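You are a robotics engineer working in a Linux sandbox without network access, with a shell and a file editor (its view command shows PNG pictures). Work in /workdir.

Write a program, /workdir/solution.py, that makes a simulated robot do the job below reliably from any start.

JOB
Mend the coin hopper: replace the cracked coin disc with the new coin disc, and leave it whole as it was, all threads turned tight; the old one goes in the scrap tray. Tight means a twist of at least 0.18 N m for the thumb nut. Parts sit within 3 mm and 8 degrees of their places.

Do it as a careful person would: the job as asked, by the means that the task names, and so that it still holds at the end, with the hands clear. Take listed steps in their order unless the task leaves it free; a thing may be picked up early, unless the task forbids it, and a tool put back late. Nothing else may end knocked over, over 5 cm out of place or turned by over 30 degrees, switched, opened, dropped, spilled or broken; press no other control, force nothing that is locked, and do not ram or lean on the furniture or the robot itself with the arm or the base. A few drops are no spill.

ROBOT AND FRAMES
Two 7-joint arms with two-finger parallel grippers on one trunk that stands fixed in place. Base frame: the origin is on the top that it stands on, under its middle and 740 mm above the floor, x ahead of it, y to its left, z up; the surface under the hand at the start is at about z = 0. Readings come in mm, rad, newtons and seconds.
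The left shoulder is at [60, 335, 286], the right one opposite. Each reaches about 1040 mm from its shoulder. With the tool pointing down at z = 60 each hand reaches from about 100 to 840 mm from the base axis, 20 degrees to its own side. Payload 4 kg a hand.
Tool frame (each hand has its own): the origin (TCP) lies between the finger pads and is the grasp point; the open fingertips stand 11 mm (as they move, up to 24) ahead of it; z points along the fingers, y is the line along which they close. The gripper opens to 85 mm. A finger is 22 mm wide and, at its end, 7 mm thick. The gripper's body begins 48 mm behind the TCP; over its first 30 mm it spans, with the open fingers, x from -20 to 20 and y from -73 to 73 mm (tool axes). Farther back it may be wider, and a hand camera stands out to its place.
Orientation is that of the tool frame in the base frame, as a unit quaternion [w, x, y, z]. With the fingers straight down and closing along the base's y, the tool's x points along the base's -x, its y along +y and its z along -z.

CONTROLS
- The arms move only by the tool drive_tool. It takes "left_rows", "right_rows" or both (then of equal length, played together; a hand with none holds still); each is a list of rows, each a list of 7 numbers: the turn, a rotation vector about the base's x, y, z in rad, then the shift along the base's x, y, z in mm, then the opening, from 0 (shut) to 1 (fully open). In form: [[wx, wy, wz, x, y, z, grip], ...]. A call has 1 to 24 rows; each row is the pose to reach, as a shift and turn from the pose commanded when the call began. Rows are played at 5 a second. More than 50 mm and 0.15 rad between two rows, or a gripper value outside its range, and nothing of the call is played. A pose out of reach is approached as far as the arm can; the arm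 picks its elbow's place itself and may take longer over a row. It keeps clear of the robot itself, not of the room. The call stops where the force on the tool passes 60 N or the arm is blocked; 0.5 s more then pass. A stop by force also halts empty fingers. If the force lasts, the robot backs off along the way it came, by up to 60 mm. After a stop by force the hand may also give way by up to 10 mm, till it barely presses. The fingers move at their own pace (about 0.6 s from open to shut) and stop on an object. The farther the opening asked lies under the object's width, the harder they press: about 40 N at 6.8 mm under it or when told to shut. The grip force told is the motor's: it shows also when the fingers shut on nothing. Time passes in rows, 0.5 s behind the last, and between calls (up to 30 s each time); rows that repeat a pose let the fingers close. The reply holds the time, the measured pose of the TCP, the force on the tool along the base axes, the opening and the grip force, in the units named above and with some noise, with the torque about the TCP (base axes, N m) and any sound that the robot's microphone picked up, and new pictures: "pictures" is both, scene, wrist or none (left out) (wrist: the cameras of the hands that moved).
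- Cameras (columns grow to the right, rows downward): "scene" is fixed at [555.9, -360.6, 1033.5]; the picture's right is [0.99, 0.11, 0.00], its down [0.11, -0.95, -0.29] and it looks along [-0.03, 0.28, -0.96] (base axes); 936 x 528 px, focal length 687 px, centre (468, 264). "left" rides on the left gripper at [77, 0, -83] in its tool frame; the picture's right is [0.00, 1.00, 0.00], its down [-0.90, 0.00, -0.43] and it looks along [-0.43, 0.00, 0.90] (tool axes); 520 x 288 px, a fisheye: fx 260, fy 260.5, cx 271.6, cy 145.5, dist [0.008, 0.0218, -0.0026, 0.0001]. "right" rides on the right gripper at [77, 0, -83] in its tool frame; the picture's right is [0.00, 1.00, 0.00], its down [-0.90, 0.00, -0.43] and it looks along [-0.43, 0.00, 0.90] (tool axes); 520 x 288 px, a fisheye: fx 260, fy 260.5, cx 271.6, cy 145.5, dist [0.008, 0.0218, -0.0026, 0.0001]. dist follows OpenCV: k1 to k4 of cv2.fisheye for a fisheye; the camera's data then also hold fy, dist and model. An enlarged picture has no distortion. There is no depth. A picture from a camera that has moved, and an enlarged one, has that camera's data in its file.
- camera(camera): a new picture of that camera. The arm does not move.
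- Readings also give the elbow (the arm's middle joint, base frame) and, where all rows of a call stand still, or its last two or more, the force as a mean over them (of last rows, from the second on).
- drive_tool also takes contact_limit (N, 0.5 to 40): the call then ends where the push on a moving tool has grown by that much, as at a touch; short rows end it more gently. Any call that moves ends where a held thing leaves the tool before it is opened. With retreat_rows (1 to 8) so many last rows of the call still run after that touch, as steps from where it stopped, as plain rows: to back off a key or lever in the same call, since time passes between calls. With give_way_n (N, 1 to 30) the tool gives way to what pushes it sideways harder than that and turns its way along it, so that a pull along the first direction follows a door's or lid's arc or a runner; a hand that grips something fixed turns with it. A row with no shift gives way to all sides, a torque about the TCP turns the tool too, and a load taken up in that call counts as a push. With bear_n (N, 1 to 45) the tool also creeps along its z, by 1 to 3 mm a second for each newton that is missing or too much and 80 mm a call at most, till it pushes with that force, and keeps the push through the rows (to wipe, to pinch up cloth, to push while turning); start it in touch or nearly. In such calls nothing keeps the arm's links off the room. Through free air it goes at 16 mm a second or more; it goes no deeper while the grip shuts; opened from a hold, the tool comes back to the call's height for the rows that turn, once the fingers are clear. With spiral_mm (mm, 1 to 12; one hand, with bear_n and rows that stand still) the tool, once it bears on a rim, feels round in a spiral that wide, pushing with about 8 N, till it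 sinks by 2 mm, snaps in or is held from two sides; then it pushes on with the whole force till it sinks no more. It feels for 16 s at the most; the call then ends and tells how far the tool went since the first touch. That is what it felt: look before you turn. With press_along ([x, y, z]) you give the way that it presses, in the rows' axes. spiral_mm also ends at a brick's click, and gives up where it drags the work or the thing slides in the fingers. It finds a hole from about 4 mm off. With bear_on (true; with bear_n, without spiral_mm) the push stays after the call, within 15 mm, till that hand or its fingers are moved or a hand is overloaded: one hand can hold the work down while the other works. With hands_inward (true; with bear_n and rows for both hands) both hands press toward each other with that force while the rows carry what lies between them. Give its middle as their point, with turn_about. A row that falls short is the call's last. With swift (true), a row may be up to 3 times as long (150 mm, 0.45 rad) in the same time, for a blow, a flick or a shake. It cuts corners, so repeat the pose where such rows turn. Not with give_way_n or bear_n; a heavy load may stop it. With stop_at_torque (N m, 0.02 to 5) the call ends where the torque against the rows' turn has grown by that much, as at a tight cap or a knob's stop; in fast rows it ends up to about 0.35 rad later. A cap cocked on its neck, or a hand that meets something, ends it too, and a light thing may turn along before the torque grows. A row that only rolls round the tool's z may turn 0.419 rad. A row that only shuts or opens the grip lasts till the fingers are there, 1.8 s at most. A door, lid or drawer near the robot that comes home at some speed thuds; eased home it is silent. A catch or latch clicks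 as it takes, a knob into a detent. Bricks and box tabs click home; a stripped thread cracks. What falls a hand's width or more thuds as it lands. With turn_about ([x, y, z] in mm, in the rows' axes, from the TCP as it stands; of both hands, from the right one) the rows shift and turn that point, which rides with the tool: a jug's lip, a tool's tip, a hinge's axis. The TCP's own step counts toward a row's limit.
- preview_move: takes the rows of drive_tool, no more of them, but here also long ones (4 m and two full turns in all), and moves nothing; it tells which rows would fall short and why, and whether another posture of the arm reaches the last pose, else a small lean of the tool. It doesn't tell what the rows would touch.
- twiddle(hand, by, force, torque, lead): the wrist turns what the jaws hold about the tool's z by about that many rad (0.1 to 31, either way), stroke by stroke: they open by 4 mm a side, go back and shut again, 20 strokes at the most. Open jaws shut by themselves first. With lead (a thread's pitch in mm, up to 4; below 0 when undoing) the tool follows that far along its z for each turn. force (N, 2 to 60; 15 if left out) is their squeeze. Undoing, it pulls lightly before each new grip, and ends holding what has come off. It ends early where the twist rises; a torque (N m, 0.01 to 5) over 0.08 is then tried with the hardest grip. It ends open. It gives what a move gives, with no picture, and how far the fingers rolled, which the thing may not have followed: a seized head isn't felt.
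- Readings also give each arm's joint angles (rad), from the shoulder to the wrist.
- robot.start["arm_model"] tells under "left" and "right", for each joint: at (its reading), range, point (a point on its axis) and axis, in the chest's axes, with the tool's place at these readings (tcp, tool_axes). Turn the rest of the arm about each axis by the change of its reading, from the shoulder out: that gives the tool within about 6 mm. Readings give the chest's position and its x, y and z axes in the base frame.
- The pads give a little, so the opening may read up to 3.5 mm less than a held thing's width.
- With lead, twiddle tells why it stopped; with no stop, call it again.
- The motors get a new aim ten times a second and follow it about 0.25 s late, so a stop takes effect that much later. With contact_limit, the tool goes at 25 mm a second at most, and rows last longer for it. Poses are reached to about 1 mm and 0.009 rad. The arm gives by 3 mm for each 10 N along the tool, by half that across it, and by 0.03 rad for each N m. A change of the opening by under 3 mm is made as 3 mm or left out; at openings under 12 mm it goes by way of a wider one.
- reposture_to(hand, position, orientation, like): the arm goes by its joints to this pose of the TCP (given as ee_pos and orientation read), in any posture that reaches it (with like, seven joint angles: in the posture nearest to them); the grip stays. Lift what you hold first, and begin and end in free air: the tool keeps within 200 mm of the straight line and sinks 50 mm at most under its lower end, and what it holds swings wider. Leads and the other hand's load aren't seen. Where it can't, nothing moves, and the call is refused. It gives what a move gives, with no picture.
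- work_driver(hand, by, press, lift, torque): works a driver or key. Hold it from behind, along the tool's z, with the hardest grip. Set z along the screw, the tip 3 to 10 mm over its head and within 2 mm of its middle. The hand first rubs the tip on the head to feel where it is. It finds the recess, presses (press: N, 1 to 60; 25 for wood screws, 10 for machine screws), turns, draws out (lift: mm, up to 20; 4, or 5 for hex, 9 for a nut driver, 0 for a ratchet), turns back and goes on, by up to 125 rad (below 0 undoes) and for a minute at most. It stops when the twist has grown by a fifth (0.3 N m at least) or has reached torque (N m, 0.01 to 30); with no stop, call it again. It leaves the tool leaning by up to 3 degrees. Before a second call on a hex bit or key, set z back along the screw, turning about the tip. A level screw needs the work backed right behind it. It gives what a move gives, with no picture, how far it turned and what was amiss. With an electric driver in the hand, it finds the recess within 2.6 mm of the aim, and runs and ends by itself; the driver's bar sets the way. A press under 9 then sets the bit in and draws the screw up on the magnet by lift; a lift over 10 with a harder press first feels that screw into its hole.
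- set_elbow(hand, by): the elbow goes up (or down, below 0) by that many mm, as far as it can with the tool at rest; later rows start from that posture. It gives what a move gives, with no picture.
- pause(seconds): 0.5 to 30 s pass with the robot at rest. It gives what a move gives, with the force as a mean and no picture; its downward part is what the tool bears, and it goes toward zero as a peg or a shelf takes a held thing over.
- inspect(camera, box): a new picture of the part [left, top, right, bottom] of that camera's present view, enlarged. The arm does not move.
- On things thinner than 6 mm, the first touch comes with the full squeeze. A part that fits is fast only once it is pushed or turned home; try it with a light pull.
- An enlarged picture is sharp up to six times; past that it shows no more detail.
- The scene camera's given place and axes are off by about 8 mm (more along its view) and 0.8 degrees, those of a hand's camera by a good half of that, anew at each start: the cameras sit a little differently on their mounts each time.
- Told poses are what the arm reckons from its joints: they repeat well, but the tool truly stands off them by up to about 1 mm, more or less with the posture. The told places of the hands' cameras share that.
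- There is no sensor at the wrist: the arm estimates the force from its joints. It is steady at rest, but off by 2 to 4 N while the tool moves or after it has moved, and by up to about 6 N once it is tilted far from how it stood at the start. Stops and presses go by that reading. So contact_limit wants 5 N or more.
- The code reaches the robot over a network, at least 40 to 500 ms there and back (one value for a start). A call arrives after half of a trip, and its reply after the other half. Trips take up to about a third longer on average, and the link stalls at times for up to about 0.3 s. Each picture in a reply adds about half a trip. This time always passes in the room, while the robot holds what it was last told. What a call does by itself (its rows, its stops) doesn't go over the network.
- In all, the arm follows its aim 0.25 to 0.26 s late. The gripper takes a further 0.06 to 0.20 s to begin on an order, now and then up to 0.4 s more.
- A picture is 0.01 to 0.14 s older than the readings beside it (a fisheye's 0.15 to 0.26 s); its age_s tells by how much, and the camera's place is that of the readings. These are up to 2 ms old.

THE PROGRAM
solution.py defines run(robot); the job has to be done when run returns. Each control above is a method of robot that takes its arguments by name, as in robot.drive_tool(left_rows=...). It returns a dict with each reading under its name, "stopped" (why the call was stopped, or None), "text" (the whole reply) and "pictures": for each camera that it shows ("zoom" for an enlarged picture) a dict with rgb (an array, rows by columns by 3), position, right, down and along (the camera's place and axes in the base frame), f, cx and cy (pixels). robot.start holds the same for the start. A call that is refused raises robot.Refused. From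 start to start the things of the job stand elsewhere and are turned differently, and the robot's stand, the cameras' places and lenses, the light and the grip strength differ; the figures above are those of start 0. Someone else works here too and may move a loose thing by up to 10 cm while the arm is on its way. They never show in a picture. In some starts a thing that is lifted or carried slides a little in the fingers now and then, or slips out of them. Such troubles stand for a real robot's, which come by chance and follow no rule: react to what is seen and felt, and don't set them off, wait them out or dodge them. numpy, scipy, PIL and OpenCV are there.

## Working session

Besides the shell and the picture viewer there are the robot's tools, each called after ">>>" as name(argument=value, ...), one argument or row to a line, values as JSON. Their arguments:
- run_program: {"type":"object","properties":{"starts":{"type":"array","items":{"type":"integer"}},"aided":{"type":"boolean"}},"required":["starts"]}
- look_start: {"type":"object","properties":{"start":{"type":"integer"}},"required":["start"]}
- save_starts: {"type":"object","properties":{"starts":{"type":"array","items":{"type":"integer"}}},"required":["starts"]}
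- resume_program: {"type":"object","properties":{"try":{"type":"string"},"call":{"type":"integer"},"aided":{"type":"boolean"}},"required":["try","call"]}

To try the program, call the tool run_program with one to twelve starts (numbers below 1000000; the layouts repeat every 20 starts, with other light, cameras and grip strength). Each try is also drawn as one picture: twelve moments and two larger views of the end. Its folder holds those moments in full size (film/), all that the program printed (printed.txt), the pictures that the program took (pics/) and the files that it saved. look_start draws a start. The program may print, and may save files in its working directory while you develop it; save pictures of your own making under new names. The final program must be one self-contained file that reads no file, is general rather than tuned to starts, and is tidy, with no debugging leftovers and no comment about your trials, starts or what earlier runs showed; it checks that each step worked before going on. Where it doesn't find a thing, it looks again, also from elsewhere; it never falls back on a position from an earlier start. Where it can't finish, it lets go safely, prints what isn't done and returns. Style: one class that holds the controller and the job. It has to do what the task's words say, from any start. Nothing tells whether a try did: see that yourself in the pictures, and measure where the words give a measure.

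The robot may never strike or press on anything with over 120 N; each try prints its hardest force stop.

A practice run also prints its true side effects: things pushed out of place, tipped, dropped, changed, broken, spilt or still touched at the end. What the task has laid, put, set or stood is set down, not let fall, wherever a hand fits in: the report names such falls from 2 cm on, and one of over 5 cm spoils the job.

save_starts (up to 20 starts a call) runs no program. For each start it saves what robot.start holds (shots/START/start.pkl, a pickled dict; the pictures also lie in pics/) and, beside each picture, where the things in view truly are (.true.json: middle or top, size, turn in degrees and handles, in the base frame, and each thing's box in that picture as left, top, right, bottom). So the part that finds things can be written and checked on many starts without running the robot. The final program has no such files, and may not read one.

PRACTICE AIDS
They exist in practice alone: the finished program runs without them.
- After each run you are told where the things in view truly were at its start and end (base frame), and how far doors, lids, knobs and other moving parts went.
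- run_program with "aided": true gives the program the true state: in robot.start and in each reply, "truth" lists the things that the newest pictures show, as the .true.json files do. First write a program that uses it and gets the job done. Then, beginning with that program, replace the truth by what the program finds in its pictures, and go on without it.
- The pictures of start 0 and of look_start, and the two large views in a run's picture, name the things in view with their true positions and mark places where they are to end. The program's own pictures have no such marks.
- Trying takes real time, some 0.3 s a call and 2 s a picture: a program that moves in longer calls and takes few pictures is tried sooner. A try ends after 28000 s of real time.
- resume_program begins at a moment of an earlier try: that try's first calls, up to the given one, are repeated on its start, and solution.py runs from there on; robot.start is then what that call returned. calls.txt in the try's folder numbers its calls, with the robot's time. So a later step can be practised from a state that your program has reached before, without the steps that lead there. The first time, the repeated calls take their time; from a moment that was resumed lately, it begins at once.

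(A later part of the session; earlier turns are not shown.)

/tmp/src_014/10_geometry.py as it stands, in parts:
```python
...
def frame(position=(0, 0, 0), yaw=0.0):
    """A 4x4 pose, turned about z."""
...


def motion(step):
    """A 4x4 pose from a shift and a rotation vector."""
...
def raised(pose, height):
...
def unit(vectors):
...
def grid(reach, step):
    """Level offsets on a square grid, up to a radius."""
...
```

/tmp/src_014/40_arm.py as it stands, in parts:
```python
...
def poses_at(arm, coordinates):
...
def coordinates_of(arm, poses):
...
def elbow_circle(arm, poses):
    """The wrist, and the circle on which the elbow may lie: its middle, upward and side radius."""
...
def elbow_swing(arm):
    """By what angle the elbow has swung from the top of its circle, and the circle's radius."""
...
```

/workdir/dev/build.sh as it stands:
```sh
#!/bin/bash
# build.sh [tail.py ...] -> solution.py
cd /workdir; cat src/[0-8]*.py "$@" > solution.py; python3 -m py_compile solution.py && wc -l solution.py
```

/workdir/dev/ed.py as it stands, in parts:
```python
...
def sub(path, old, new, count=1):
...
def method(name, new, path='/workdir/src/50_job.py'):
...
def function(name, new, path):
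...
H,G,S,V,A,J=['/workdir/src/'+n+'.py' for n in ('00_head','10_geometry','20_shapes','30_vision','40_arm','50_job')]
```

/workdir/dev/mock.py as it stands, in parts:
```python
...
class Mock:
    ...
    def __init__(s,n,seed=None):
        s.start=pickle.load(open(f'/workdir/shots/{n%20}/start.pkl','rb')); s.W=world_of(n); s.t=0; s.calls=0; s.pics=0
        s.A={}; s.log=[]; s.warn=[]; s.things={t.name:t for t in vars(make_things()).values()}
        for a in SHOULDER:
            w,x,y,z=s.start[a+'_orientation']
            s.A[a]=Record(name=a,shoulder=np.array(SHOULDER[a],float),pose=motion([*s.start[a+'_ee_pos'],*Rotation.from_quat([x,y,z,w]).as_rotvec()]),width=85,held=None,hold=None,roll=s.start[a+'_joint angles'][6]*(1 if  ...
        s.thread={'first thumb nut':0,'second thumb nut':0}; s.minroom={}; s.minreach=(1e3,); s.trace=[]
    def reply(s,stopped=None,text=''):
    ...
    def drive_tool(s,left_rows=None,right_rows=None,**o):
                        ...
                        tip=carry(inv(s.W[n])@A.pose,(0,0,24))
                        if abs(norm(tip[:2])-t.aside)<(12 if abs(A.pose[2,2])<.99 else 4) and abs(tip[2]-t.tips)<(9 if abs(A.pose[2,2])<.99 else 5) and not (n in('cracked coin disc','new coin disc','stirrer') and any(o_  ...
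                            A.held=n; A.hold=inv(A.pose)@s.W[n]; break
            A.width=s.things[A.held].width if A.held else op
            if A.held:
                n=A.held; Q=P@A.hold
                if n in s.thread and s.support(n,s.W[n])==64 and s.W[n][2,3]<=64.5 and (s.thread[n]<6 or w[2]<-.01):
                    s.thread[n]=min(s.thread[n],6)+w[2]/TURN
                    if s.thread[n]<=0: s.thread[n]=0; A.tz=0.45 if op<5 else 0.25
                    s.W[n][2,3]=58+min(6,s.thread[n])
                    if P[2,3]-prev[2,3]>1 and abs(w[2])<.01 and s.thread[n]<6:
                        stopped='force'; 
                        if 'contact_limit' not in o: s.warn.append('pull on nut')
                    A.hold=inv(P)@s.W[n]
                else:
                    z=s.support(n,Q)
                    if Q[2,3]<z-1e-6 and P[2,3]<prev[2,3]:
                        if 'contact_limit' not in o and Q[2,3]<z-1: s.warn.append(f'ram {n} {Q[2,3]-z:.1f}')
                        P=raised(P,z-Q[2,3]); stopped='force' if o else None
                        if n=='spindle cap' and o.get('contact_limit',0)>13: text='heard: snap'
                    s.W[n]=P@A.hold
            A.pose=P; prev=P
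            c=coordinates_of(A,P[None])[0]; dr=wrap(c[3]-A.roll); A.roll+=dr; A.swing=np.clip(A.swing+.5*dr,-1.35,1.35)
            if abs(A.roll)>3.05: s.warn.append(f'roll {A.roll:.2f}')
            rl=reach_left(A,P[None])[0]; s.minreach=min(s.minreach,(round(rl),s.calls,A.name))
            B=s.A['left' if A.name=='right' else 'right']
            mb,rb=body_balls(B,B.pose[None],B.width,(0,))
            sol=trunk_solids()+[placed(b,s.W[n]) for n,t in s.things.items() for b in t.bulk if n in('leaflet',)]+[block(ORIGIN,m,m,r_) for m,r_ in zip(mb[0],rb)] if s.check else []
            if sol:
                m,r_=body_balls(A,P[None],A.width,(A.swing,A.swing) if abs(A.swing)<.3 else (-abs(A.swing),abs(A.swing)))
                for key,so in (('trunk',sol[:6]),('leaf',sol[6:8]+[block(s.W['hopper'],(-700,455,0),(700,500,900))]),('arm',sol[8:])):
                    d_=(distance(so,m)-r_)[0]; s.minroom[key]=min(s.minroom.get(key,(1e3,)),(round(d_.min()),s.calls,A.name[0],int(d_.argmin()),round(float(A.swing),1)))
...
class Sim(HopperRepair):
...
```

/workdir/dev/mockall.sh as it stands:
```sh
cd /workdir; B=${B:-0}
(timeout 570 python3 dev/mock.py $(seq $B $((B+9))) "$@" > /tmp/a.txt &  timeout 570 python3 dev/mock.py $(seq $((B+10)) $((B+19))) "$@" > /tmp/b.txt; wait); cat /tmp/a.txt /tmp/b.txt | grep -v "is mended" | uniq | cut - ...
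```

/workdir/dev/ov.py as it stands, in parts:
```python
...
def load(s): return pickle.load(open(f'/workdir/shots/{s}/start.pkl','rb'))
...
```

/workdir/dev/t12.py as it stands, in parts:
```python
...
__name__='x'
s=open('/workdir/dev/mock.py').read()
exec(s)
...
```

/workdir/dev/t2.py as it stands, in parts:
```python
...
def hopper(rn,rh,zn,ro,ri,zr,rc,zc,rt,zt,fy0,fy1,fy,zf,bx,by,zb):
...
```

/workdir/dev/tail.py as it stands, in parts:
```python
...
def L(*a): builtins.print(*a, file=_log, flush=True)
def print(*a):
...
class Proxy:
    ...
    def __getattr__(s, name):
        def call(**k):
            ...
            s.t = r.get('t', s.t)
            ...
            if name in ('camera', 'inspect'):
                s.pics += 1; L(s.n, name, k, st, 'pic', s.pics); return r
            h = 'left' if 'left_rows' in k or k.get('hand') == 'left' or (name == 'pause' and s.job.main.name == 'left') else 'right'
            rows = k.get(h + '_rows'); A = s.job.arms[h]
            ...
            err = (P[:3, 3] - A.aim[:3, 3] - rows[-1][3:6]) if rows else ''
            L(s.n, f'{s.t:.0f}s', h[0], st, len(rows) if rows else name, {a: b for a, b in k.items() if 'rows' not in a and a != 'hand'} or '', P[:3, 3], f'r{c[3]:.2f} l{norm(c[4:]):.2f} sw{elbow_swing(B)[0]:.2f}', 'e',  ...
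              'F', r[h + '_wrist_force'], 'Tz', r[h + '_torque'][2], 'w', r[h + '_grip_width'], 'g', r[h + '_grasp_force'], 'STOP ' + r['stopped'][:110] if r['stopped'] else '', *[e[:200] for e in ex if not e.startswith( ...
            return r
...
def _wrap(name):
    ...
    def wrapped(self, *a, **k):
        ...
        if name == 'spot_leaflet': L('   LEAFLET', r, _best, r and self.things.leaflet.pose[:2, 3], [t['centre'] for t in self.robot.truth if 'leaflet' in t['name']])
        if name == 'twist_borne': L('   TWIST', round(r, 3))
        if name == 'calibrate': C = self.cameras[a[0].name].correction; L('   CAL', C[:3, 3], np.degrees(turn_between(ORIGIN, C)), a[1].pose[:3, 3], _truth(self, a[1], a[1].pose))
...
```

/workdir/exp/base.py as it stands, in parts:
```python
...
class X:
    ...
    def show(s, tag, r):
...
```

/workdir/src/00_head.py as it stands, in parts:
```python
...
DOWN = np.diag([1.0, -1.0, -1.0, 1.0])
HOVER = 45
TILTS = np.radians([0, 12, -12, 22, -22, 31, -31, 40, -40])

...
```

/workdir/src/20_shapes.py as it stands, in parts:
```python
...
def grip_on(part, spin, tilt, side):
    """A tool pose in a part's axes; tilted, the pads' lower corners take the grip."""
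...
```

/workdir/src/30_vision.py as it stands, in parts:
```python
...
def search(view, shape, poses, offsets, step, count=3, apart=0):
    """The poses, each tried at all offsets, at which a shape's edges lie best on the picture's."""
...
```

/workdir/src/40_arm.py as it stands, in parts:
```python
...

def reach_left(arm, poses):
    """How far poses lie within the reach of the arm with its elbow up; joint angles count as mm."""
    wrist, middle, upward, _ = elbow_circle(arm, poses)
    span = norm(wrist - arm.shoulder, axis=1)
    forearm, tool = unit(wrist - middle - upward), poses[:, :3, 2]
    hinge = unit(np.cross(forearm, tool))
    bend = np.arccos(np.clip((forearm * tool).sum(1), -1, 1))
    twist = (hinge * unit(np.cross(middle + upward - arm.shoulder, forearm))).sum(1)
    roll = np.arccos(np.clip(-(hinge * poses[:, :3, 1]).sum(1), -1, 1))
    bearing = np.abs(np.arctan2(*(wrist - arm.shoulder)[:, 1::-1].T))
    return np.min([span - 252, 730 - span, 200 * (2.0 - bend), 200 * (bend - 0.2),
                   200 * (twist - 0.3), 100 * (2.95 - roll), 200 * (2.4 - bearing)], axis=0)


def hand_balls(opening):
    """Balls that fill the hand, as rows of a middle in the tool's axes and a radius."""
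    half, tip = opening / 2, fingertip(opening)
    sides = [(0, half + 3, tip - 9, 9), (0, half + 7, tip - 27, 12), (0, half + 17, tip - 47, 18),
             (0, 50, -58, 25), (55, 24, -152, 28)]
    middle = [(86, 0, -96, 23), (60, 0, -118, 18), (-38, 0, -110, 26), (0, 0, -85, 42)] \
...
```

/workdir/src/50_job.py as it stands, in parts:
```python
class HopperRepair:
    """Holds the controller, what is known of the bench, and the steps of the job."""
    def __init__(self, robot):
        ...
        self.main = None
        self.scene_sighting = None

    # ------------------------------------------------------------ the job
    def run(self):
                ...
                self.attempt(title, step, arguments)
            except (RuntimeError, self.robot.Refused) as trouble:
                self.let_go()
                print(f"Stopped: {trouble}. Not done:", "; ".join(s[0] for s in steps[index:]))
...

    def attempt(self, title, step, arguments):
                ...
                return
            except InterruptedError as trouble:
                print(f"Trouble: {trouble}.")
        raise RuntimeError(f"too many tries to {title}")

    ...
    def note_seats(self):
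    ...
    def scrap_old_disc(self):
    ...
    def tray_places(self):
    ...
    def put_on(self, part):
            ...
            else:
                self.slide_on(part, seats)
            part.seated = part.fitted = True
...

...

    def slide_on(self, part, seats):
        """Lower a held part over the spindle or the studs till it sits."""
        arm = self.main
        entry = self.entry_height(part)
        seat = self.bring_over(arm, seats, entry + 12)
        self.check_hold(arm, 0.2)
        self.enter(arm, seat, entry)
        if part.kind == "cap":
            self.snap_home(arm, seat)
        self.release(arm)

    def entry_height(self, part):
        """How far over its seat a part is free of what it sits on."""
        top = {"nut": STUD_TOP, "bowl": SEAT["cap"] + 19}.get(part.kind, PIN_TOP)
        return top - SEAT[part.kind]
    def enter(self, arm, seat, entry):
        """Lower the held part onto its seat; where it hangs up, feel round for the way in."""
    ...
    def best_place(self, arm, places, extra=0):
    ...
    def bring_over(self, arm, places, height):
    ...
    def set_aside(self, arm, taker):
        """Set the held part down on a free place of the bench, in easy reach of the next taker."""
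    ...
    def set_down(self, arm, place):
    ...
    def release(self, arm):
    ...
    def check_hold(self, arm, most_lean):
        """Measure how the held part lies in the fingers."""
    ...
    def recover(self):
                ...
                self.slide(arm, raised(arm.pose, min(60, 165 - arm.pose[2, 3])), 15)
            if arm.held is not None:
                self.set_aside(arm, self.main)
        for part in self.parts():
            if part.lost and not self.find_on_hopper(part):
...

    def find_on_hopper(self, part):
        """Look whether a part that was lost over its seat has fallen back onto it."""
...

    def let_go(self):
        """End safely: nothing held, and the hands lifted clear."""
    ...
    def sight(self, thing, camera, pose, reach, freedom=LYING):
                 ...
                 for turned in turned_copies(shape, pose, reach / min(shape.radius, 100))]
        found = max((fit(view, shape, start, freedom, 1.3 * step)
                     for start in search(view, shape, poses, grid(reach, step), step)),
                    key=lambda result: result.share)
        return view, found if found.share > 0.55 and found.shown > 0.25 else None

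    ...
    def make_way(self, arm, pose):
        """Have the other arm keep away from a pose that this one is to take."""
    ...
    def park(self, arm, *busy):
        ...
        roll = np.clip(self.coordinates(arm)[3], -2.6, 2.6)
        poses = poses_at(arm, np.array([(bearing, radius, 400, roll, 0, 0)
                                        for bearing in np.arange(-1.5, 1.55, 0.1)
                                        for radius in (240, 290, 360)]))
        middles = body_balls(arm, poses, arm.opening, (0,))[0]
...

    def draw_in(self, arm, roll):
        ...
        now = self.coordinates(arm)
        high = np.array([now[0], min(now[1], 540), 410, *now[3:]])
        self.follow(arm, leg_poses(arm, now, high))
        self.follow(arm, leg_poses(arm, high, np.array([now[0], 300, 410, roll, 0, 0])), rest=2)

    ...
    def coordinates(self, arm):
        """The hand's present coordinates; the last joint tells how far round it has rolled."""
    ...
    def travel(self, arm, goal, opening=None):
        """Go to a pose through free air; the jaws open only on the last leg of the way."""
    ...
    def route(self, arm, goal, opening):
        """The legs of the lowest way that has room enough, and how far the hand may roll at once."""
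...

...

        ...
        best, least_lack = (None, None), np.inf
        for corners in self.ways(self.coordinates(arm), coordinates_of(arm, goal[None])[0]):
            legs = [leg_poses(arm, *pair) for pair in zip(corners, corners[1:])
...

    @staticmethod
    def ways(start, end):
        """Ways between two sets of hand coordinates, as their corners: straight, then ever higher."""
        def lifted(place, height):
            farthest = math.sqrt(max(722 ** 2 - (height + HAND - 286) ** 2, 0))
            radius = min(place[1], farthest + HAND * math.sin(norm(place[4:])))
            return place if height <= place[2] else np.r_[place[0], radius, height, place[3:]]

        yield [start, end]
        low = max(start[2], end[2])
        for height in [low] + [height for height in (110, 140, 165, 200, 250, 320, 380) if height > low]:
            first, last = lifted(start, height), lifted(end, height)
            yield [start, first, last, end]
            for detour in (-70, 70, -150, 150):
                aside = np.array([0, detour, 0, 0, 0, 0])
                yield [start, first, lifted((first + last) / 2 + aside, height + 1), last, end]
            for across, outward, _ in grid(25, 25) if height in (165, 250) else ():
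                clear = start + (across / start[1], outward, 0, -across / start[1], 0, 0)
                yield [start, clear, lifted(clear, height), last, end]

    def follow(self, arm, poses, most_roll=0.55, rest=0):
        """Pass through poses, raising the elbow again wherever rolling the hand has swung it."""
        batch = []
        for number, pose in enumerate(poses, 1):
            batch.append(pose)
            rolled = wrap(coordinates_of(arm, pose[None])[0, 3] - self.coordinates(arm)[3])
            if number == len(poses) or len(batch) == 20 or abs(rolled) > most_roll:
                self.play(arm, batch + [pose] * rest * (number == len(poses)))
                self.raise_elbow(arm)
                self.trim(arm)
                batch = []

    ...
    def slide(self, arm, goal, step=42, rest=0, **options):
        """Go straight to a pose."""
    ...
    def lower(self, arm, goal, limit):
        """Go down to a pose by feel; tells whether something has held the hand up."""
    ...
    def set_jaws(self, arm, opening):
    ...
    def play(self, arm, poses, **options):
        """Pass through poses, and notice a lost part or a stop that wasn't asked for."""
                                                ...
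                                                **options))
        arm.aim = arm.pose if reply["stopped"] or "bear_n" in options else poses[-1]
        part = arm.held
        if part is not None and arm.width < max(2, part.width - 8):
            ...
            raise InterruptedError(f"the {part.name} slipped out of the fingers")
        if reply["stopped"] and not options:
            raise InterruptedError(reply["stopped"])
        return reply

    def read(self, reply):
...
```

```bash
cd /workdir && python3 - <<'EOF'
exec(open('/workdir/dev/ed.py').read())
function('reach_left','''
def reach_left(arm, poses):
    """How far poses lie within the reach of the arm with its elbow up; joint angles count as mm.

    The elbow has to stay ahead of the shoulder: going round it winds the shoulder's joints up.
    """
    wrist, middle, upward, _ = elbow_circle(arm, poses)
    span, upper_arm = norm(wrist - arm.shoulder, axis=1), middle + upward - arm.shoulder
    forearm, tool = unit(wrist - middle - upward), poses[:, :3, 2]
    hinge = unit(np.cross(forearm, tool))
    bend = np.arccos(np.clip((forearm * tool).sum(1), -1, 1))
    twist = (hinge * unit(np.cross(upper_arm, forearm))).sum(1)
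    roll = np.arccos(np.clip(-(hinge * poses[:, :3, 1]).sum(1), -1, 1))
    heading = unit((wrist - arm.shoulder)[:, :2])
    bearing = np.abs(np.arctan2(heading[:, 1], heading[:, 0]))
    return np.min([span - 252, 730 - span, 200 * (2.0 - bend), 200 * (bend - 0.2),
                   200 * (twist - 0.3), np.maximum(100 * (2.95 - roll), -1), 200 * (2.4 - bearing),
                   (upper_arm[:, :2] * heading).sum(1) - 20], axis=0)
''',A)
sub(J,'for radius in (240, 290, 360)]))','for radius in (350, 380, 430)]))')
sub(J,'np.array([now[0], 300, 410, roll, 0, 0])','np.array([now[0], 350, 410, roll, 0, 0])')
sub(J,'''        arm.aim = arm.pose if reply["stopped"] or "bear_n" in options else poses[-1]
''','''        short = "out of reach" in reply["text"]
        arm.aim = arm.pose if reply["stopped"] or short or "bear_n" in options else poses[-1]
''')
sub(J,'''        if reply["stopped"] and not options:
            raise InterruptedError(reply["stopped"])
''','''        if short or reply["stopped"] and not options:
            raise InterruptedError(reply["stopped"] or f"the {arm.name} arm falls short")
''')
sub(J,'''            except InterruptedError as trouble:
                print(f"Trouble: {trouble}.")
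        raise RuntimeError(f"too many''','''            except (InterruptedError, self.robot.Refused) as trouble:
                print(f"Trouble: {trouble}.")
        raise RuntimeError(f"too many''')
sub(J,'''            except (RuntimeError, self.robot.Refused) as trouble:
                self.let_go()''','''            except RuntimeError as trouble:
                self.let_go()''')
sub(J,'''        found = max((fit(view, shape, start, freedom, 1.3 * step)
                     for start in search(view, shape, poses, grid(reach, step), step)),
                    key=lambda result: result.share)
        return view, found if found.share > 0.55 and found.shown > 0.25 else None''','''        starts = [pose] + search(view, shape, poses, grid(reach, step), step)
        found = max((fit(view, shape, start, freedom, 1.3 * step) for start in starts),
                    key=lambda result: result.share)
        return view, found if found.share > 0.45 and found.shown > 0.25 else None''')
EOF
python3 - <<'EOF'
import re
p='/workdir/dev/mock.py'; s=open(p).read()
s=s.replace("pickle.load(open(f'/workdir/shots/{n%20}/start.pkl','rb'))","pickle.load(open(f'/workdir/shots/{n if 40<=n<60 else n%20}/start.pkl','rb'))")
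s=s.replace("if op<5 else 0.25","if op<5 else 0.25")
open(p,'w').write(s)
EOF
B=40 bash dev/mockall.sh
```

```text
== 40 right t 653 cpu 8 reach 8 parks ['[488. 292.]']
== 41 left t 660 cpu 9 leaf(29,123,l,18,-0.5) reach 17 parks ['[ 438. -373.]']
== 42 right t 657 cpu 8 reach 17 parks ['[488. 292.]']
== 43 left t 641 cpu 8 reach 8 parks ['[ 488. -292.]']
== 44 left t 662 cpu 8 reach 1 parks ['[ 393. -517.]']
== 45 right t 662 cpu 8 leaf(38,1,l,18,-0.1) reach 16 parks ['[488. 292.]'] view scrap tray 0.43
      down right cracked coin disc [828. 148.] 40
== 46 right t 828 cpu 12 leaf(14,260,r,1,-0.1) reach -1 parks ['[ 90. 764.]'] roll -3.12 roll -3.08
== 47 left t 944 cpu 10 leaf(31,246,l,6,0.4) reach -1 parks ['[  90. -764.]'] roll 3.17 roll 3.13 roll 3.10 roll 3.06
== 48 right t 675 cpu 8 reach 8 parks ['[488. 292.]']
== 49 right t 683 cpu 8 trunk(31,170,r,12,-0.2) leaf(27,189,r,6,0.1) reach 7 parks ['[ 90. 764.]']
== 50 right t 678 cpu 9 reach 15 parks ['[488. 292.]']
== 51 left t 666 cpu 9 reach -1 parks ['[ 437. -541.]']
== 52 right t 674 cpu 8 reach 16 parks ['[488. 292.]']
== 53 left t 882 cpu 11 trunk(27,256,l,10,0.3) leaf(37,299,l,1,-0.1) reach -1 parks ['[  90. -764.]', '[  90. -764.]'] roll 3.09 roll 3.06
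== 54 right t 669 cpu 8 reach 14 parks ['[488. 292.]']
== 55 left t 675 cpu 8 trunk(36,158,l,6,0.1) reach -1 parks ['[ 423. -223.]']
== 56 left t 645 cpu 9 reach 3 parks ['[ 488. -378.]']
== 57 right t 656 cpu 8 reach 9 parks ['[488. 292.]']
== 58 left t 687 cpu 8 leaf(35,225,l,18,0.5) reach 16 parks ['[ 488. -378.]', '[  90. -764.]']
== 59 right t 837 cpu 9 trunk(16,225,r,13,-0.1) reach 0 parks ['[ 90. 764.]']
```

```bash
cd /workdir && python3 - <<'EOF'
exec(open('/workdir/dev/ed.py').read())
sub(A,'''    The elbow has to stay ahead of the shoulder: going round it winds the shoulder's joints up.
''','''    At work the elbow has to stay ahead of the shoulder: going round that winds its joints up.
''')
sub(A,'''    bearing = np.abs(np.arctan2(heading[:, 1], heading[:, 0]))
    return np.min([span - 252, 730 - span, 200 * (2.0 - bend), 200 * (bend - 0.2),
                   200 * (twist - 0.3), np.maximum(100 * (2.95 - roll), -1), 200 * (2.4 - bearing),
                   (upper_arm[:, :2] * heading).sum(1) - 20], axis=0)
''','''    bearing = np.abs(np.arctan2(heading[:, 1], heading[:, 0]))
    ahead = np.where(poses[:, 2, 3] < PARKED - 10, (upper_arm[:, :2] * heading).sum(1), np.inf)
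    return np.min([span - 252, 730 - span, ahead - 20, 200 * (2.0 - bend), 200 * (bend - 0.2),
                   200 * (twist - 0.3), np.maximum(100 * (2.95 - roll), -1), 200 * (2.4 - bearing)],
                  axis=0)
''')
sub(H,'HOVER = 45\n','HOVER, PARKED = 45, 400\n')
sub(J,'for radius in (350, 380, 430)]))','for radius in (240, 290, 360)]))')
sub(J,'(bearing, radius, 400, roll, 0, 0)','(bearing, radius, PARKED, roll, 0, 0)')
sub(J,'min(now[1], 540), 410,','min(now[1], 540), PARKED,')
sub(J,'np.array([now[0], 350, 410, roll, 0, 0])','np.array([now[0], 320, PARKED, roll, 0, 0])')
sub(J,'''            if arm.held is not None:
                self.set_aside(arm, self.main)
''','''            if np.abs(arm.joints[:3]).max() > 2.6:
                self.unwind(arm)
            if arm.held is not None:
                self.set_aside(arm, self.main)
''')
sub(J,'''    def find_on_hopper(self''','''    def unwind(self, arm):
        """Turn the shoulder's joints back, in a pose in which that hardly moves the arm."""
        bearing, _, _, roll = self.coordinates(arm)[:4]
        roll, side = np.clip(roll, -2.6, 2.6), 1 if arm.name == "right" else -1
        pose = poses_at(arm, np.array([[bearing, 315, PARKED, roll, 0, 0]]))[0]
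        self.make_way(arm, pose)
        self.travel(arm, pose)
        self.read(self.robot.reposture_to(
            hand=arm.name, position=pose[:3, 3].tolist(),
            orientation=np.roll(Rotation.from_matrix(pose[:3, :3]).as_quat(), 1).tolist(),
            like=[side * bearing, 0, 0, 1.5, 0, 1.6, side * roll]))
        arm.aim = arm.pose

    def find_on_hopper(self''')
sub('/workdir/dev/tail.py',"""sw{elbow_swing(B)[0]:.2f}', 'e',""","""sw{elbow_swing(B)[0]:.2f} j{r[h + "_joint angles"][0]:.1f},{r[h + "_joint angles"][1]:.1f},{r[h + "_joint angles"][2]:.1f}', 'e',""")
EOF
cat > exp/state.py <<'EOF'

def fake_job(robot, main, hopper, cal, seated=(), lying={}):
    """a job in the middle of its work, from truth"""
    p = Proxy(robot)
    pics = {c: robot.camera(camera=c) for c in ('scene', 'left', 'right')}
    p.start = dict(robot.start); p.start['pictures'] = {c: r['pictures'][c] for c, r in pics.items()}
    J = p.job = HopperRepair(p); T = J.things
    J.main = J.arms[main]; J.main.calibrated = True
    J.cameras[main].correction = motion([*cal[:3], *np.radians(cal[3:])])
    T.hopper.pose = frame((*hopper[:2], 0), math.radians(hopper[2])); J.note_seats()
    for k, (x, y, z, yaw) in lying.items():
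        t = getattr(T, k); t.pose = frame((x, y, z), math.radians(yaw)); t.seated = False
    if 'leaflet' in lying: T.leaflet.pose = T.leaflet.pose @ frame((0, -96, 0))
    for k in seated:
        t = getattr(T, k); t.pose = t.seat; t.seated = t.fitted = True
    for a in J.arms.values(): a.opening = a.width
    return J
EOF
cat > exp/e1.py <<'EOF'
def run(robot):
    J = fake_job(robot, 'left', (340, 155.4, -135), (-1.5, -1.6, 1, .3, 0, 0), lying=dict(new=(156, 46, 0, 170), stirrer=(532, 389, 0, -174), bowl=(383, 495, 0, -119), cap=(574, 304, 0, -109),
        first_nut=(425, 368, 0, 0), second_nut=(489, 305, 0, 0), tray=(79, -120, 0, -150), leaflet=(503, 10, 0, -142)))
    T = J.things; A = J.main; A.opening = 0; A.held = T.old; T.old.seated = False
    A.hold = inv(A.pose) @ frame((339.5, 155.8, 131.8), math.radians(-135)); J.check_hold(A, .6)
    def step():
        if A.held: J.bring_over(A, J.tray_places(), 45); J.set_down(A, J.best_place(A, J.tray_places()))
        J.scrap_old_disc()
    J.attempt('scrap', step, ())
    for part in (T.new, T.stirrer, T.cap): J.attempt(part.name, J.put_on, (part,))
EOF
python3 - <<'EOF'
exec(open('/workdir/dev/ed.py').read())
method('snap_home','''
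    def snap_home(self, arm, cap):
        """Press the cap home with shut fingertips, as that can take more than a grip holds."""
        touch = arm.aim.copy()
        touch[:3, 3] = cap.seat[:3, 3] + (cap.shape.height + FINGERTIP) * UP
        self.set_jaws(arm, 0)
        self.slide(arm, raised(touch, 10), rest=1)
        self.lower(arm, raised(touch, -4), 7)
        for force in (20, 32, 45):
            if not self.snapped:
                self.play(arm, [arm.aim] * 5, bear_n=force)
        self.slide(arm, raised(touch, HOVER - 16), 15)
        self.set_jaws(arm, cap.opening)
        if not self.snapped:
            raise InterruptedError("the cap doesn't snap home")
''')
method('slide_on','''
    def slide_on(self, part, seats):
        """Lower a held part over the spindle or the studs till it sits."""
        arm = self.main
        entry = self.entry_height(part)
        seat = self.bring_over(arm, seats, entry + 12)
        self.check_hold(arm, 0.2)
        self.snapped = False
        self.enter(arm, seat, entry)
        self.release(arm)
        part.seated = True
        if part.kind == "cap" and not self.snapped:
            self.snap_home(arm, part)
''')
sub(J,'''        self.scene_sighting = None
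''','''        self.snapped = False
''')
sub(J,'''        short = "out of reach" in reply["text"]
''','''        self.snapped |= "snap" in reply["text"]
        short = "out of reach" in reply["text"]
''')
EOF
bash dev/build.sh dev/tail.py exp/state.py exp/e1.py; grep -A16 "HOLD spindle cap" runs/016_start46/log.txt | tail -42 | sed -E 's/ Tz \S+//; s/\{.camera.*\} //; s/  +/ /g' | grep -v elbow | cut -c1-200
```

```text
1693 solution.py
>>> Trouble: the cap doesn't snap home.
393 717s r _run_code/recover/slide 5 [230.3 150.4 164. ] r0.07 l0.01 sw-0.01 e [0. 0. 0.] F [1.6, -0.7, -1.1] w 21.6 g 31.1 
394 720s r bring_over/travel/follow 3 [230.3 150.1 249.4] r0.07 l0.01 sw-0.01 e [-0. -0.3 -0.6] F [-0.2, 0.1, -1.1] w 21.6 g 30.8 
395 722s r bring_over/travel/follow 5 [352.2 19. 250.4] r0.03 l0.00 sw-0.06 e [-0.3 -0.5 -0.6] F [0.2, 0.6, -0.5] w 21.6 g 30.8 
396 725s r bring_over/travel/follow 6 [530.4 -59.5 250.3] r-0.00 l0.01 sw-0.17 e [-0.1 0.7 0.3] F [0.3, -0.2, -0.6] w 21.6 g 31.1 
397 728s r bring_over/travel/follow 7 [531.3 -60.4 52.1] r0.00 l0.00 sw-0.17 e [ 0.8 -0.2 0.3] F [0.4, -0.9, -0.5] w 21.6 g 30.3 
--
 HOLD spindle cap share 0.94/0.87 [-1.1 -0.1 23.5] lean 0.4 err [-0.5 0.1 0.1] yaw 0.0 tilt 0
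399 730s r set_aside/set_down/slide 2 {'contact_limit': 9} [530.9 -60.8 32.2] r0.00 l0.01 sw-0.16 e [-0.4 -1. -0.3] F [1.1, 0.2, -1.6] w 21.6 g 31.1 
400 732s r set_down/lower/slide 4 {'contact_limit': 6} [531.5 -60.3 23.9] r0.00 l0.01 sw-0.16 e [ 0.2 -0.5 4.4] F [1.1, 0.2, 0.2] w 21.6 g 30.9 STOP stopped in row 4 (right hand): the force on the too
401 733s r set_down/release/set_jaws 1 [531.5 -60.3 23.8] r0.00 l0.01 sw-0.16 e [ 0. 0. -0.1] F [1.3, 0.1, -0.5] w 35.6 g 0.0 
402 734s r set_down/release/slide 5 [531.3 -60. 68.7] r0.00 l0.01 sw-0.17 e [-0.2 0.3 -0.2] F [-0.5, -0.7, -0.3] w 35.6 g 0.1 
403 inspect measure/sight/zoom pic 76
 SIGHT spindle cap share 0.94/0.98 cpu 0.2 [531.3 -60.4 -0. ] -134.4 lean 0.0 err [-0.7 -0.4 -0.5] yaw 0.0 tilt 0
404 736s r take/travel/follow 3 [531.4 -60.1 71.7] r0.01 l0.00 sw-0.16 e [ 0.1 0.3 -0.3] F [1.4, 0.5, -1.4] w 35.6 g 0.1 
405 inspect measure/sight/zoom pic 77
 SIGHT spindle cap share 0.97/0.98 cpu 0.2 [531. -60.7 -0. ] -134.4 lean 0.0 err [-1. -0.7 -0.5] yaw 0.0 tilt 0
406 738s r take/descend/slide 2 [530.9 -61.1 55.2] r0.01 l0.00 sw-0.16 e [-0.1 -0.4 0.2] F [1.8, -0.7, -1.1] w 35.6 g 0.0 
407 741s r descend/lower/slide 8 {'contact_limit': 8} [530.5 -61.3 27. ] r0.01 l0.00 sw-0.15 e [-0.5 -0.6 0. ] F [-0.5, -0.7, 0.0] w 35.6 g 0.0 
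408 742s r fetch/take/set_jaws 1 [530.8 -60.4 27.1] r0.01 l0.01 sw-0.16 e [-0.2 0.3 0.1] F [0.6, 1.7, 0.7] w 21.6 g 30.7 
409 743s r fetch/take/slide 2 [530.5 -60.8 51.8] r0.01 l0.01 sw-0.16 e [-0.5 -0.1 -0.2] F [-0.1, 0.0, -2.0] w 21.6 g 30.8 
410 745s r bring_over/travel/follow 1 [519.4 -94.6 51.3] r0.05 l0.01 sw-0.15 e [-1. -0.3 -0.5] F [0.3, 0.3, -0.5] w 21.6 g 31.0 
411 747s r bring_over/travel/follow 5 [519.9 -94.3 250.8] r0.05 l0.01 sw-0.16 e [-0.5 -0. 0.8] F [-0.1, -0.7, -1.1] w 21.6 g 31.2 
412 750s r bring_over/travel/follow 10 [229.9 149.6 250.3] r0.08 l0.01 sw0.01 e [0.3 0. 0.3] F [0.3, 0.8, -1.5] w 21.6 g 30.6 
--
 HOLD spindle cap share 0.98/0.87 [ 0.2 -0.1 27.2] lean 0.3 err [ 0. -0.5 0.1] yaw -0.0 tilt 0
415 753s r enter/settle/slide 2 [230.2 149.3 121.6] r0.08 l0.01 sw-0.00 e [ 0.3 -0.1 -0.6] F [-0.9, -0.5, -0.1] w 21.6 g 30.9 
416 754s r enter/settle/slide 2 [230.2 149.4 121.9] r0.08 l0.01 sw-0.00 e [ 0.3 0. -0.3] F [-0.9, -0.5, -0.2] w 21.6 g 31.4 
417 755s r enter/settle/slide 2 [230. 149.4 122.7] r0.07 l0.01 sw-0.00 e [0.1 0. 0.5] F [0.2, 0.5, -1.7] w 21.6 g 30.7 
418 756s r enter/settle/slide 2 [230. 149.3 122.6] r0.07 l0.01 sw-0.00 e [ 0.1 -0.1 0.4] F [0.1, 0.5, -1.7] w 21.6 g 30.1 
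419 758s r enter/lower/slide 5 {'contact_limit': 7} [230.1 149.3 114.2] r0.08 l0.01 sw0.00 e [ 0.2 -0.1 10. ] F [-0.6, -0.1, 0.2] w 21.6 g 30.5 STOP stopped in row 5 (right hand): the force on the too
420 766s r put_on/slide_on/enter 2 {'bear_n': 10, 'spiral_mm': 4, 'press_along': [0, 0, -1]} [229.8 148.3 108.3] r0.08 l0.02 sw0.00 e [-0.3 -1. -5.9] F [0.6, 0.6, -1.2] w 21.6 g 30.9 STOP stopped in r
421 768s r slide_on/snap_home/slide 6 {'contact_limit': 18} [229.7 148.7 108.2] r0.08 l0.00 sw0.01 e [-0.2 -0.7 10.3] F [-0.2, 0.3, 0.3] w 21.6 g 30.7 STOP stopped in row 6 (right hand): the force on 
422 771s r slide_on/snap_home/slide 8 {'contact_limit': 30} [229.7 149.6 107.4] r0.08 l0.01 sw0.00 e [-0.2 0.2 13.7] F [-1.7, -7.0, 24.2] w 21.6 g 31.2 
423 772s r slide_on/snap_home/slide 2 {'contact_limit': 40} [229.5 149.7 105.2] r0.08 l0.01 sw0.00 e [-0.4 0.3 15. ] F [-2.2, -8.3, 26.8] w 21.6 g 30.8 heard: snap
424 773s r slide_on/snap_home/ease 1 [229.6 149.7 105.2] r0.08 l0.01 sw0.00 e [-0.3 0.3 0.3] F [1.3, 1.5, 0.0] w 21.6 g 30.7 
425 774s r slide_on/release/set_jaws 1 [229.2 148.9 104.2] r0.08 l0.01 sw0.01 e [-0.7 -0.5 -0.7] F [1.1, 1.7, -0.3] w 35.6 g 0.1 
426 776s r slide_on/release/slide 5 [229.5 149.5 149.6] r0.08 l0.01 sw0.01 e [-0.4 0.1 -0.3] F [0.2, 0.5, -1.6] w 35.6 g 0.1 
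427 inspect measure/sight/zoom pic 79
 SIGHT spindle cap share 1.00/0.98 cpu 0.2 [229.9 149. 79.1] -89.9 lean 0.1 err [-0.1 -1. -0.4] yaw 0.0 tilt 0
>>> Done: fit the spindle cap.
428 779s r take/travel/follow 8 [352.1 -82.4 150.5] r0.61 l0.01 sw-0.00 e [-0.8 -0.6 -0.1] F [0.1, 0.4, -0.8] w 22.4 g 0.1 
```

>>> resume_program(
  try="runs/016_start55",
  call=226,
  aided=true,
)

```text
start 55: the program crashed; ended at 461 s after 0 calls; force stops 0; side effects: wj hop worn is still touched; picture: runs/022_start55/film.png
truly, at the start (base frame, mm): coin disc middle [156.0, 46.0, 10.0], turned 170.0 degrees; stirrer middle [339.0, 156.0, 72.0], turned -135.0 degrees; hopper bowl middle [339.0, 156.0, 81.0], turned -135.0 degrees; spindle cap middle [339.0, 156.0, 89.0], turned -135.0 degrees; thumb nut middle [402.0, 218.0, 67.0], turned -135.0 degrees; thumb nut middle [277.0, 93.0, 67.0], turned -135.0 degrees; cracked coin disc middle [339.0, 156.0, 56.0], turned -135.0 degrees; scrap top [79.0, -120.0, 4.0], turned -150.0 degrees; coin hopper leaflet middle [503.0, 10.0, 133.0], turned -142.0 degrees; scrap tray middle [79.0, -120.0, 18.0], turned -150.0 degrees
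truly, at the end (base frame, mm): coin disc middle [156.0, 46.0, 10.0], turned 170.0 degrees; stirrer middle [532.0, 389.0, 7.0], turned -174.0 degrees; hopper bowl middle [383.0, 495.0, 27.0], turned -119.0 degrees; spindle cap middle [574.0, 304.0, 10.0], turned -109.0 degrees; thumb nut middle [425.0, 368.0, 9.0], turned -105.0 degrees; thumb nut middle [489.0, 305.0, 9.0], turned 66.0 degrees; cracked coin disc middle [339.0, 157.0, 141.0], turned -135.0 degrees; scrap top [79.0, -120.0, 4.0], turned -150.0 degrees; coin hopper leaflet middle [503.0, 10.0, 133.0], turned -142.0 degrees; scrap tray middle [79.0, -120.0, 18.0], turned -150.0 degrees
Traceback (most recent call last):
  File "solution.py", line 1661, in <module>
    for _n in ('sight', 'check_hold', 'spot_leaflet', 'twist_borne', 'calibrate'): _wrap(_n)
                                                                                   ~~~~~^^^^
  File "solution.py", line 1647, in _wrap
    f = getattr(HopperRepair, name)
AttributeError: type object 'HopperRepair' has no attribute 'twist_borne'
```

```bash
cd /workdir && sed -i "s/, 'twist_borne', 'calibrate')/, 'bears_twist', 'calibrate')/; s/if name == 'twist_borne': L('   TWIST', round(r, 3))/if name == 'bears_twist': L('   TWIST', r)/" dev/tail.py && sed -i "s/            return r\n        return call/XX/" dev/tail.py && python3 - <<'EOF'
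p='/workdir/dev/tail.py'; s=open(p).read()
s=s.replace("""            return r
        return call""","""            if 'heard' in r['text']: L('   HEARD', repr(r.get('heard')))
            return r
        return call""").replace("r['stopped'][:110]","r['stopped'][:260]")
open(p,'w').write(s)
EOF
grep -h "spiral_mm" runs/016_*/log.txt | grep -o "STOP.*" | sed -E 's/[0-9.]+/N/g' | sort | uniq -c; bash dev/build.sh dev/tail.py exp/state.py exp/e1.py
```

```text
      1 STOP stopped in row N (left hand): it sank and bears again, or is held from two sides; the commanded pose is now th the left tool went since the first touch: [-N, -N, -N]
      1 STOP stopped in row N (left hand): it sank and bears again, or is held from two sides; the commanded pose is now th the left tool went since the first touch: [-N, N, -N]
      1 STOP stopped in row N (left hand): it sank and bears again, or is held from two sides; the commanded pose is now th the left tool went since the first touch: [-N, N, N]
      1 STOP stopped in row N (left hand): it sank and bears again, or is held from two sides; the commanded pose is now th the left tool went since the first touch: [N, N, -N]
      4 STOP stopped in row N (right hand): it sank and bears again, or is held from two sides; the commanded pose is now t the right tool went since the first touch: [-N, -N, -N]
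      1 STOP stopped in row N (right hand): it sank and bears again, or is held from two sides; the commanded pose is now t the right tool went since the first touch: [-N, -N, N]
      1 STOP stopped in row N (right hand): it sank and bears again, or is held from two sides; the commanded pose is now t the right tool went since the first touch: [N, -N, -N]
1694 solution.py
```

>>> resume_program(
  try="runs/016_start55",
  call=226,
  aided=true,
)

```text
start 55: the program crashed; ended at 478 s after 18 calls; force stops 0; side effects: wj hop worn is still touched; picture: runs/023_start55/film.png
truly, at the start (base frame, mm): coin disc middle [156.0, 46.0, 10.0], turned 170.0 degrees; stirrer middle [339.0, 156.0, 72.0], turned -135.0 degrees; hopper bowl middle [339.0, 156.0, 81.0], turned -135.0 degrees; spindle cap middle [339.0, 156.0, 89.0], turned -135.0 degrees; thumb nut middle [402.0, 218.0, 67.0], turned -135.0 degrees; thumb nut middle [277.0, 93.0, 67.0], turned -135.0 degrees; cracked coin disc middle [339.0, 156.0, 56.0], turned -135.0 degrees; scrap top [79.0, -120.0, 4.0], turned -150.0 degrees; coin hopper leaflet middle [503.0, 10.0, 133.0], turned -142.0 degrees; scrap tray middle [79.0, -120.0, 18.0], turned -150.0 degrees
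truly, at the end (base frame, mm): coin disc middle [156.0, 46.0, 10.0], turned 170.0 degrees; stirrer middle [532.0, 389.0, 7.0], turned -174.0 degrees; hopper bowl middle [383.0, 495.0, 27.0], turned -119.0 degrees; spindle cap middle [574.0, 304.0, 10.0], turned -109.0 degrees; thumb nut middle [425.0, 368.0, 9.0], turned -105.0 degrees; thumb nut middle [489.0, 305.0, 9.0], turned 66.0 degrees; cracked coin disc middle [280.0, 107.0, 375.0], turned -134.0 degrees; scrap top [79.0, -120.0, 4.0], turned -150.0 degrees; coin hopper leaflet middle [503.0, 10.0, 133.0], turned -142.0 degrees
Trouble: the left arm falls short.
Trouble: 1.0011764705882353 is not a number from 0 to 1.
Trouble: 1.0011764705882353 is not a number from 0 to 1.
Trouble: 1.0011764705882353 is not a number from 0 to 1.
Trouble: 1.0011764705882353 is not a number from 0 to 1.
Trouble: 1.0011764705882353 is not a number from 0 to 1.
Trouble: 1.0011764705882353 is not a number from 0 to 1.
Traceback (most recent call last):
  File "solution.py", line 1693, in run
    J.attempt('scrap', step, ())
    ~~~~~~~~~^^^^^^^^^^^^^^^^^^^
  File "solution.py", line 703, in attempt
    raise RuntimeError(f"too many tries to {title}")
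RuntimeError: too many tries to scrap
```

```bash
cd /workdir && sed -i 's/a.opening = a.width/a.opening = min(85, a.width)/' exp/state.py && bash dev/build.sh dev/tail.py exp/state.py exp/e1.py; cat > dev/show.sh <<'EOF'
#!/bin/bash
# show.sh run [grep-v]: compact log
grep -v "raise_elbow" /workdir/runs/$1/log.txt | sed -E 's/ Tz \S+//; s/\{.camera.*\} //; s/  +/ /g; s/stopped in row ([0-9]+) \((left|right) hand\)//; s/; the commanded pose is now the measured one//; s/\[ /[/g' | cut -c1-${W:-200}
EOF
chmod +x dev/show.sh
```

```text
1694 solution.py
```

>>> resume_program(
  try="runs/016_start55",
  call=226,
  aided=true,
)

```text
start 55: the program crashed; ended at 489 s after 22 calls; force stops 0; side effects: wj hop worn is still touched; picture: runs/024_start55/film.png
truly, at the start (base frame, mm): coin disc middle [156.0, 46.0, 10.0], turned 170.0 degrees; stirrer middle [339.0, 156.0, 72.0], turned -135.0 degrees; hopper bowl middle [339.0, 156.0, 81.0], turned -135.0 degrees; spindle cap middle [339.0, 156.0, 89.0], turned -135.0 degrees; thumb nut middle [402.0, 218.0, 67.0], turned -135.0 degrees; thumb nut middle [277.0, 93.0, 67.0], turned -135.0 degrees; cracked coin disc middle [339.0, 156.0, 56.0], turned -135.0 degrees; scrap top [79.0, -120.0, 4.0], turned -150.0 degrees; coin hopper leaflet middle [503.0, 10.0, 133.0], turned -142.0 degrees; scrap tray middle [79.0, -120.0, 18.0], turned -150.0 degrees
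truly, at the end (base frame, mm): coin disc middle [156.0, 46.0, 10.0], turned 170.0 degrees; stirrer middle [532.0, 389.0, 7.0], turned -174.0 degrees; hopper bowl middle [383.0, 495.0, 27.0], turned -119.0 degrees; spindle cap middle [574.0, 304.0, 10.0], turned -109.0 degrees; thumb nut middle [425.0, 368.0, 9.0], turned -105.0 degrees; thumb nut middle [489.0, 305.0, 9.0], turned 66.0 degrees; cracked coin disc middle [280.0, 107.0, 375.0], turned -133.0 degrees; scrap top [79.0, -120.0, 4.0], turned -150.0 degrees; coin hopper leaflet middle [503.0, 10.0, 133.0], turned -142.0 degrees
Trouble: the left arm falls short.
Trouble: there is no clear way for the arm.
Trouble: there is no clear way for the arm.
Trouble: there is no clear way for the arm.
Trouble: there is no clear way for the arm.
Trouble: there is no clear way for the arm.
Trouble: there is no clear way for the arm.
Traceback (most recent call last):
  File "solution.py", line 1693, in run
    J.attempt('scrap', step, ())
    ~~~~~~~~~^^^^^^^^^^^^^^^^^^^
  File "solution.py", line 703, in attempt
    raise RuntimeError(f"too many tries to {title}")
RuntimeError: too many tries to scrap
```

```bash
cd /workdir && R=$(ls runs | tail -1); dev/show.sh $R | sed -E 's/ e \[[^]]*\]//' > /tmp/l.txt; head -32 /tmp/l.txt | sed -E 's/ F \[[^]]*\]//'; echo ...; tail -32 /tmp/l.txt
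```

```text
1 inspect _run_code/check_hold/zoom pic 1
 HOLD cracked coin disc share 0.91/0.63 [3.5 -0. 34.1] lean 0.1 err [0.3 -0.4 -0.5] yaw -0.1 tilt 0
2 463s l bring_over/travel/follow 6 [312.9 71.3 165.3] r0.30 l0.21 sw-1.10 j3.1,-1.0,1.6 w 24.4 g 42.6 
>>> Trouble: the left arm falls short.
3 466s l unwind/travel/follow 6 [312.9 71.3 399. ] r0.30 l0.21 sw-0.94 j3.1,-0.6,1.6 w 24.4 g 42.5 
7 470s l unwind/travel/follow 4 [277.9 107.8 399.1] r0.31 l0.00 sw-0.69 j2.6,-0.4,1.2 w 24.4 g 43.3 
9 476s l _run_code/recover/unwind reposture_to {'position': [278.03443761962814, 107.6544831937685, 400.0], 'orientation': [0.0, 0.9681595158733463, -0.2503340804283108, 0.0], 'like': [np.float64(0.80
10 477s r park/travel/follow 1 [348.4 -306.4 399.7] r2.38 l0.00 sw0.02 j0.2,-0.1,0.2 w 85.1 g 0.0 
11 479s r park/travel/follow 7 [147.5 -408.8 400.7] r2.38 l0.01 sw0.46 j-0.1,-0.5,0.2 w 85.1 g 0.1 
15 485s r park/travel/follow 9 [76.8 -574.2 400.1] r2.38 l0.00 sw0.31 j-0.6,-0.3,0.7 w 85.1 g 0.0 
>>> Trouble: there is no clear way for the arm.
>>> Trouble: there is no clear way for the arm.
>>> Trouble: there is no clear way for the arm.
>>> Trouble: there is no clear way for the arm.
>>> Trouble: there is no clear way for the arm.
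>>> Trouble: there is no clear way for the arm.
...
1 inspect _run_code/check_hold/zoom pic 1
 HOLD cracked coin disc share 0.91/0.63 [3.5 -0. 34.1] lean 0.1 err [0.3 -0.4 -0.5] yaw -0.1 tilt 0
2 463s l bring_over/travel/follow 6 [312.9 71.3 165.3] r0.30 l0.21 sw-1.10 j3.1,-1.0,1.6 F [1.3, 2.5, -2.9] w 24.4 g 42.6 
>>> Trouble: the left arm falls short.
3 466s l unwind/travel/follow 6 [312.9 71.3 399. ] r0.30 l0.21 sw-0.94 j3.1,-0.6,1.6 F [0.8, 1.4, -2.1] w 24.4 g 42.5 
7 470s l unwind/travel/follow 4 [277.9 107.8 399.1] r0.31 l0.00 sw-0.69 j2.6,-0.4,1.2 F [0.9, -1.7, -1.7] w 24.4 g 43.3 
9 476s l _run_code/recover/unwind reposture_to {'position': [278.03443761962814, 107.6544831937685, 400.0], 'orientation': [0.0, 0.9681595158733463, -0.2503340804283108, 0.0], 'like': [np.float64(0.80
10 477s r park/travel/follow 1 [348.4 -306.4 399.7] r2.38 l0.00 sw0.02 j0.2,-0.1,0.2 F [-0.3, 1.2, 0.4] w 85.1 g 0.0 
11 479s r park/travel/follow 7 [147.5 -408.8 400.7] r2.38 l0.01 sw0.46 j-0.1,-0.5,0.2 F [-0.4, 0.2, 0.3] w 85.1 g 0.1 
15 485s r park/travel/follow 9 [76.8 -574.2 400.1] r2.38 l0.00 sw0.31 j-0.6,-0.3,0.7 F [-0.4, 0.9, -0.5] w 85.1 g 0.0 
>>> Trouble: there is no clear way for the arm.
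>>> Trouble: there is no clear way for the arm.
>>> Trouble: there is no clear way for the arm.
>>> Trouble: there is no clear way for the arm.
>>> Trouble: there is no clear way for the arm.
>>> Trouble: there is no clear way for the arm.
```

```bash
cd /workdir && python3 - <<'EOF'
exec(open('/workdir/dev/ed.py').read())
s=open(J).read()
i=s.index('    @staticmethod\n    def ways'); j=s.index('    def follow(')
s=s[:i]+s[j:]
open(J,'w').write(s)
sub(J,'self.ways(self.coordinates(arm)','ways(self.coordinates(arm)')
open(A,'a').write('''

def lifted(place, height):
    """Hand coordinates lifted to a height, and drawn in or out to stay within reach there."""
    if height <= place[2]:
        return place
    wrist = height + HAND - SHOULDER["left"][2]
    nearest = 35 + math.sqrt(max(FOREARM ** 2 - (UPPER_ARM - wrist) ** 2, 0))
    farthest = math.sqrt(722 ** 2 - wrist ** 2) + HAND * math.sin(norm(place[4:]))
    return np.r_[place[0], np.clip(place[1], nearest, farthest), height, place[3:]]


def ways(start, end):
    """Ways between two sets of hand coordinates, as their corners: straight, then ever higher."""
    yield [start, end]
    low, high = sorted((start[2], end[2]))
    levels = np.array([110, 140, 165, 200, 250, 320, 380])
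    for height in (high, *levels[levels > high], *levels[(levels > low) & (levels < high)][::-1]):
        first, last = lifted(start, height), lifted(end, height)
        yield [start, first, last, end]
        for detour in (-70, 70, -150, 150):
            middle = (first + last) / 2 + (0, detour, 0, 0, 0, 0)
            yield [start, first, lifted(middle, middle[2] + 1), last, end]
        for across, outward, _ in grid(25, 25) if height in (165, 250) else ():
            clear = start + (across / start[1], outward, 0, -across / start[1], 0, 0)
            yield [start, clear, lifted(clear, height), last, end]
''')
EOF
cat > dev/t16.py <<'EOF'
src=open('/workdir/dev/mock.py').read().split("if __name__")[0]; exec(src)
R=Mock(55); J=Sim(R); T=J.things
for t in vars(T).values(): t.pose=R.W[t.name].copy()
J.note_seats(); A=J.main=J.arms['left']; B=J.arms['right']
A.pose=A.aim=poses_at(A,np.array([[-.806,315,400,.31,0,0]]))[0]; A.joints=[0]*6+[-.31]; A.width=24; A.opening=0
B.pose=poses_at(B,np.array([[-1.5,240,400,2.38,0,0]]))[0]; B.elbow=np.array([60,-230,690.]); 
for k in ('stirrer','bowl','cap','first_nut','second_nut'): getattr(T,k).pose=frame((500,400,0)); getattr(T,k).seated=False
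A.held=T.old; T.old.seated=False; A.hold=inv(grip_on(T.old,0,math.radians(-12),1))
if len(sys.argv)>1: A.hold=inv(grip_on(T.old,0,math.radians(12),1))
place=J.best_place(A,J.tray_places()); goal=raised(place@inv(A.hold),45); print(coordinates_of(A,goal[None]))
legs,_=J.route(A,goal,24); print(legs and [coordinates_of(A,l[-1:]) for l in legs])
EOF
python3 dev/t16.py; python3 dev/t16.py 1
```

```text
[[ -1.54 459.77  82.26   1.36   0.     0.21]]
[array([[ -1.54, 459.77, 320.  ,   1.36,   0.  ,   0.21]]), array([[ -1.54, 459.77,  82.26,   1.36,   0.  ,   0.21]])]
[[ -1.54 459.77  82.26  -1.78  -0.    -0.21]]
[array([[ -1.17, 457.38, 361.  ,  -0.73,  -0.  ,  -0.1 ]]), array([[ -1.54, 459.77, 320.  ,  -1.78,   0.  ,  -0.21]]), array([[ -1.54, 459.77,  82.26,  -1.78,   0.  ,  -0.21]])]
```

```bash
cd /workdir && bash dev/build.sh dev/tail.py exp/state.py exp/e1.py
```

```text
1700 solution.py
```

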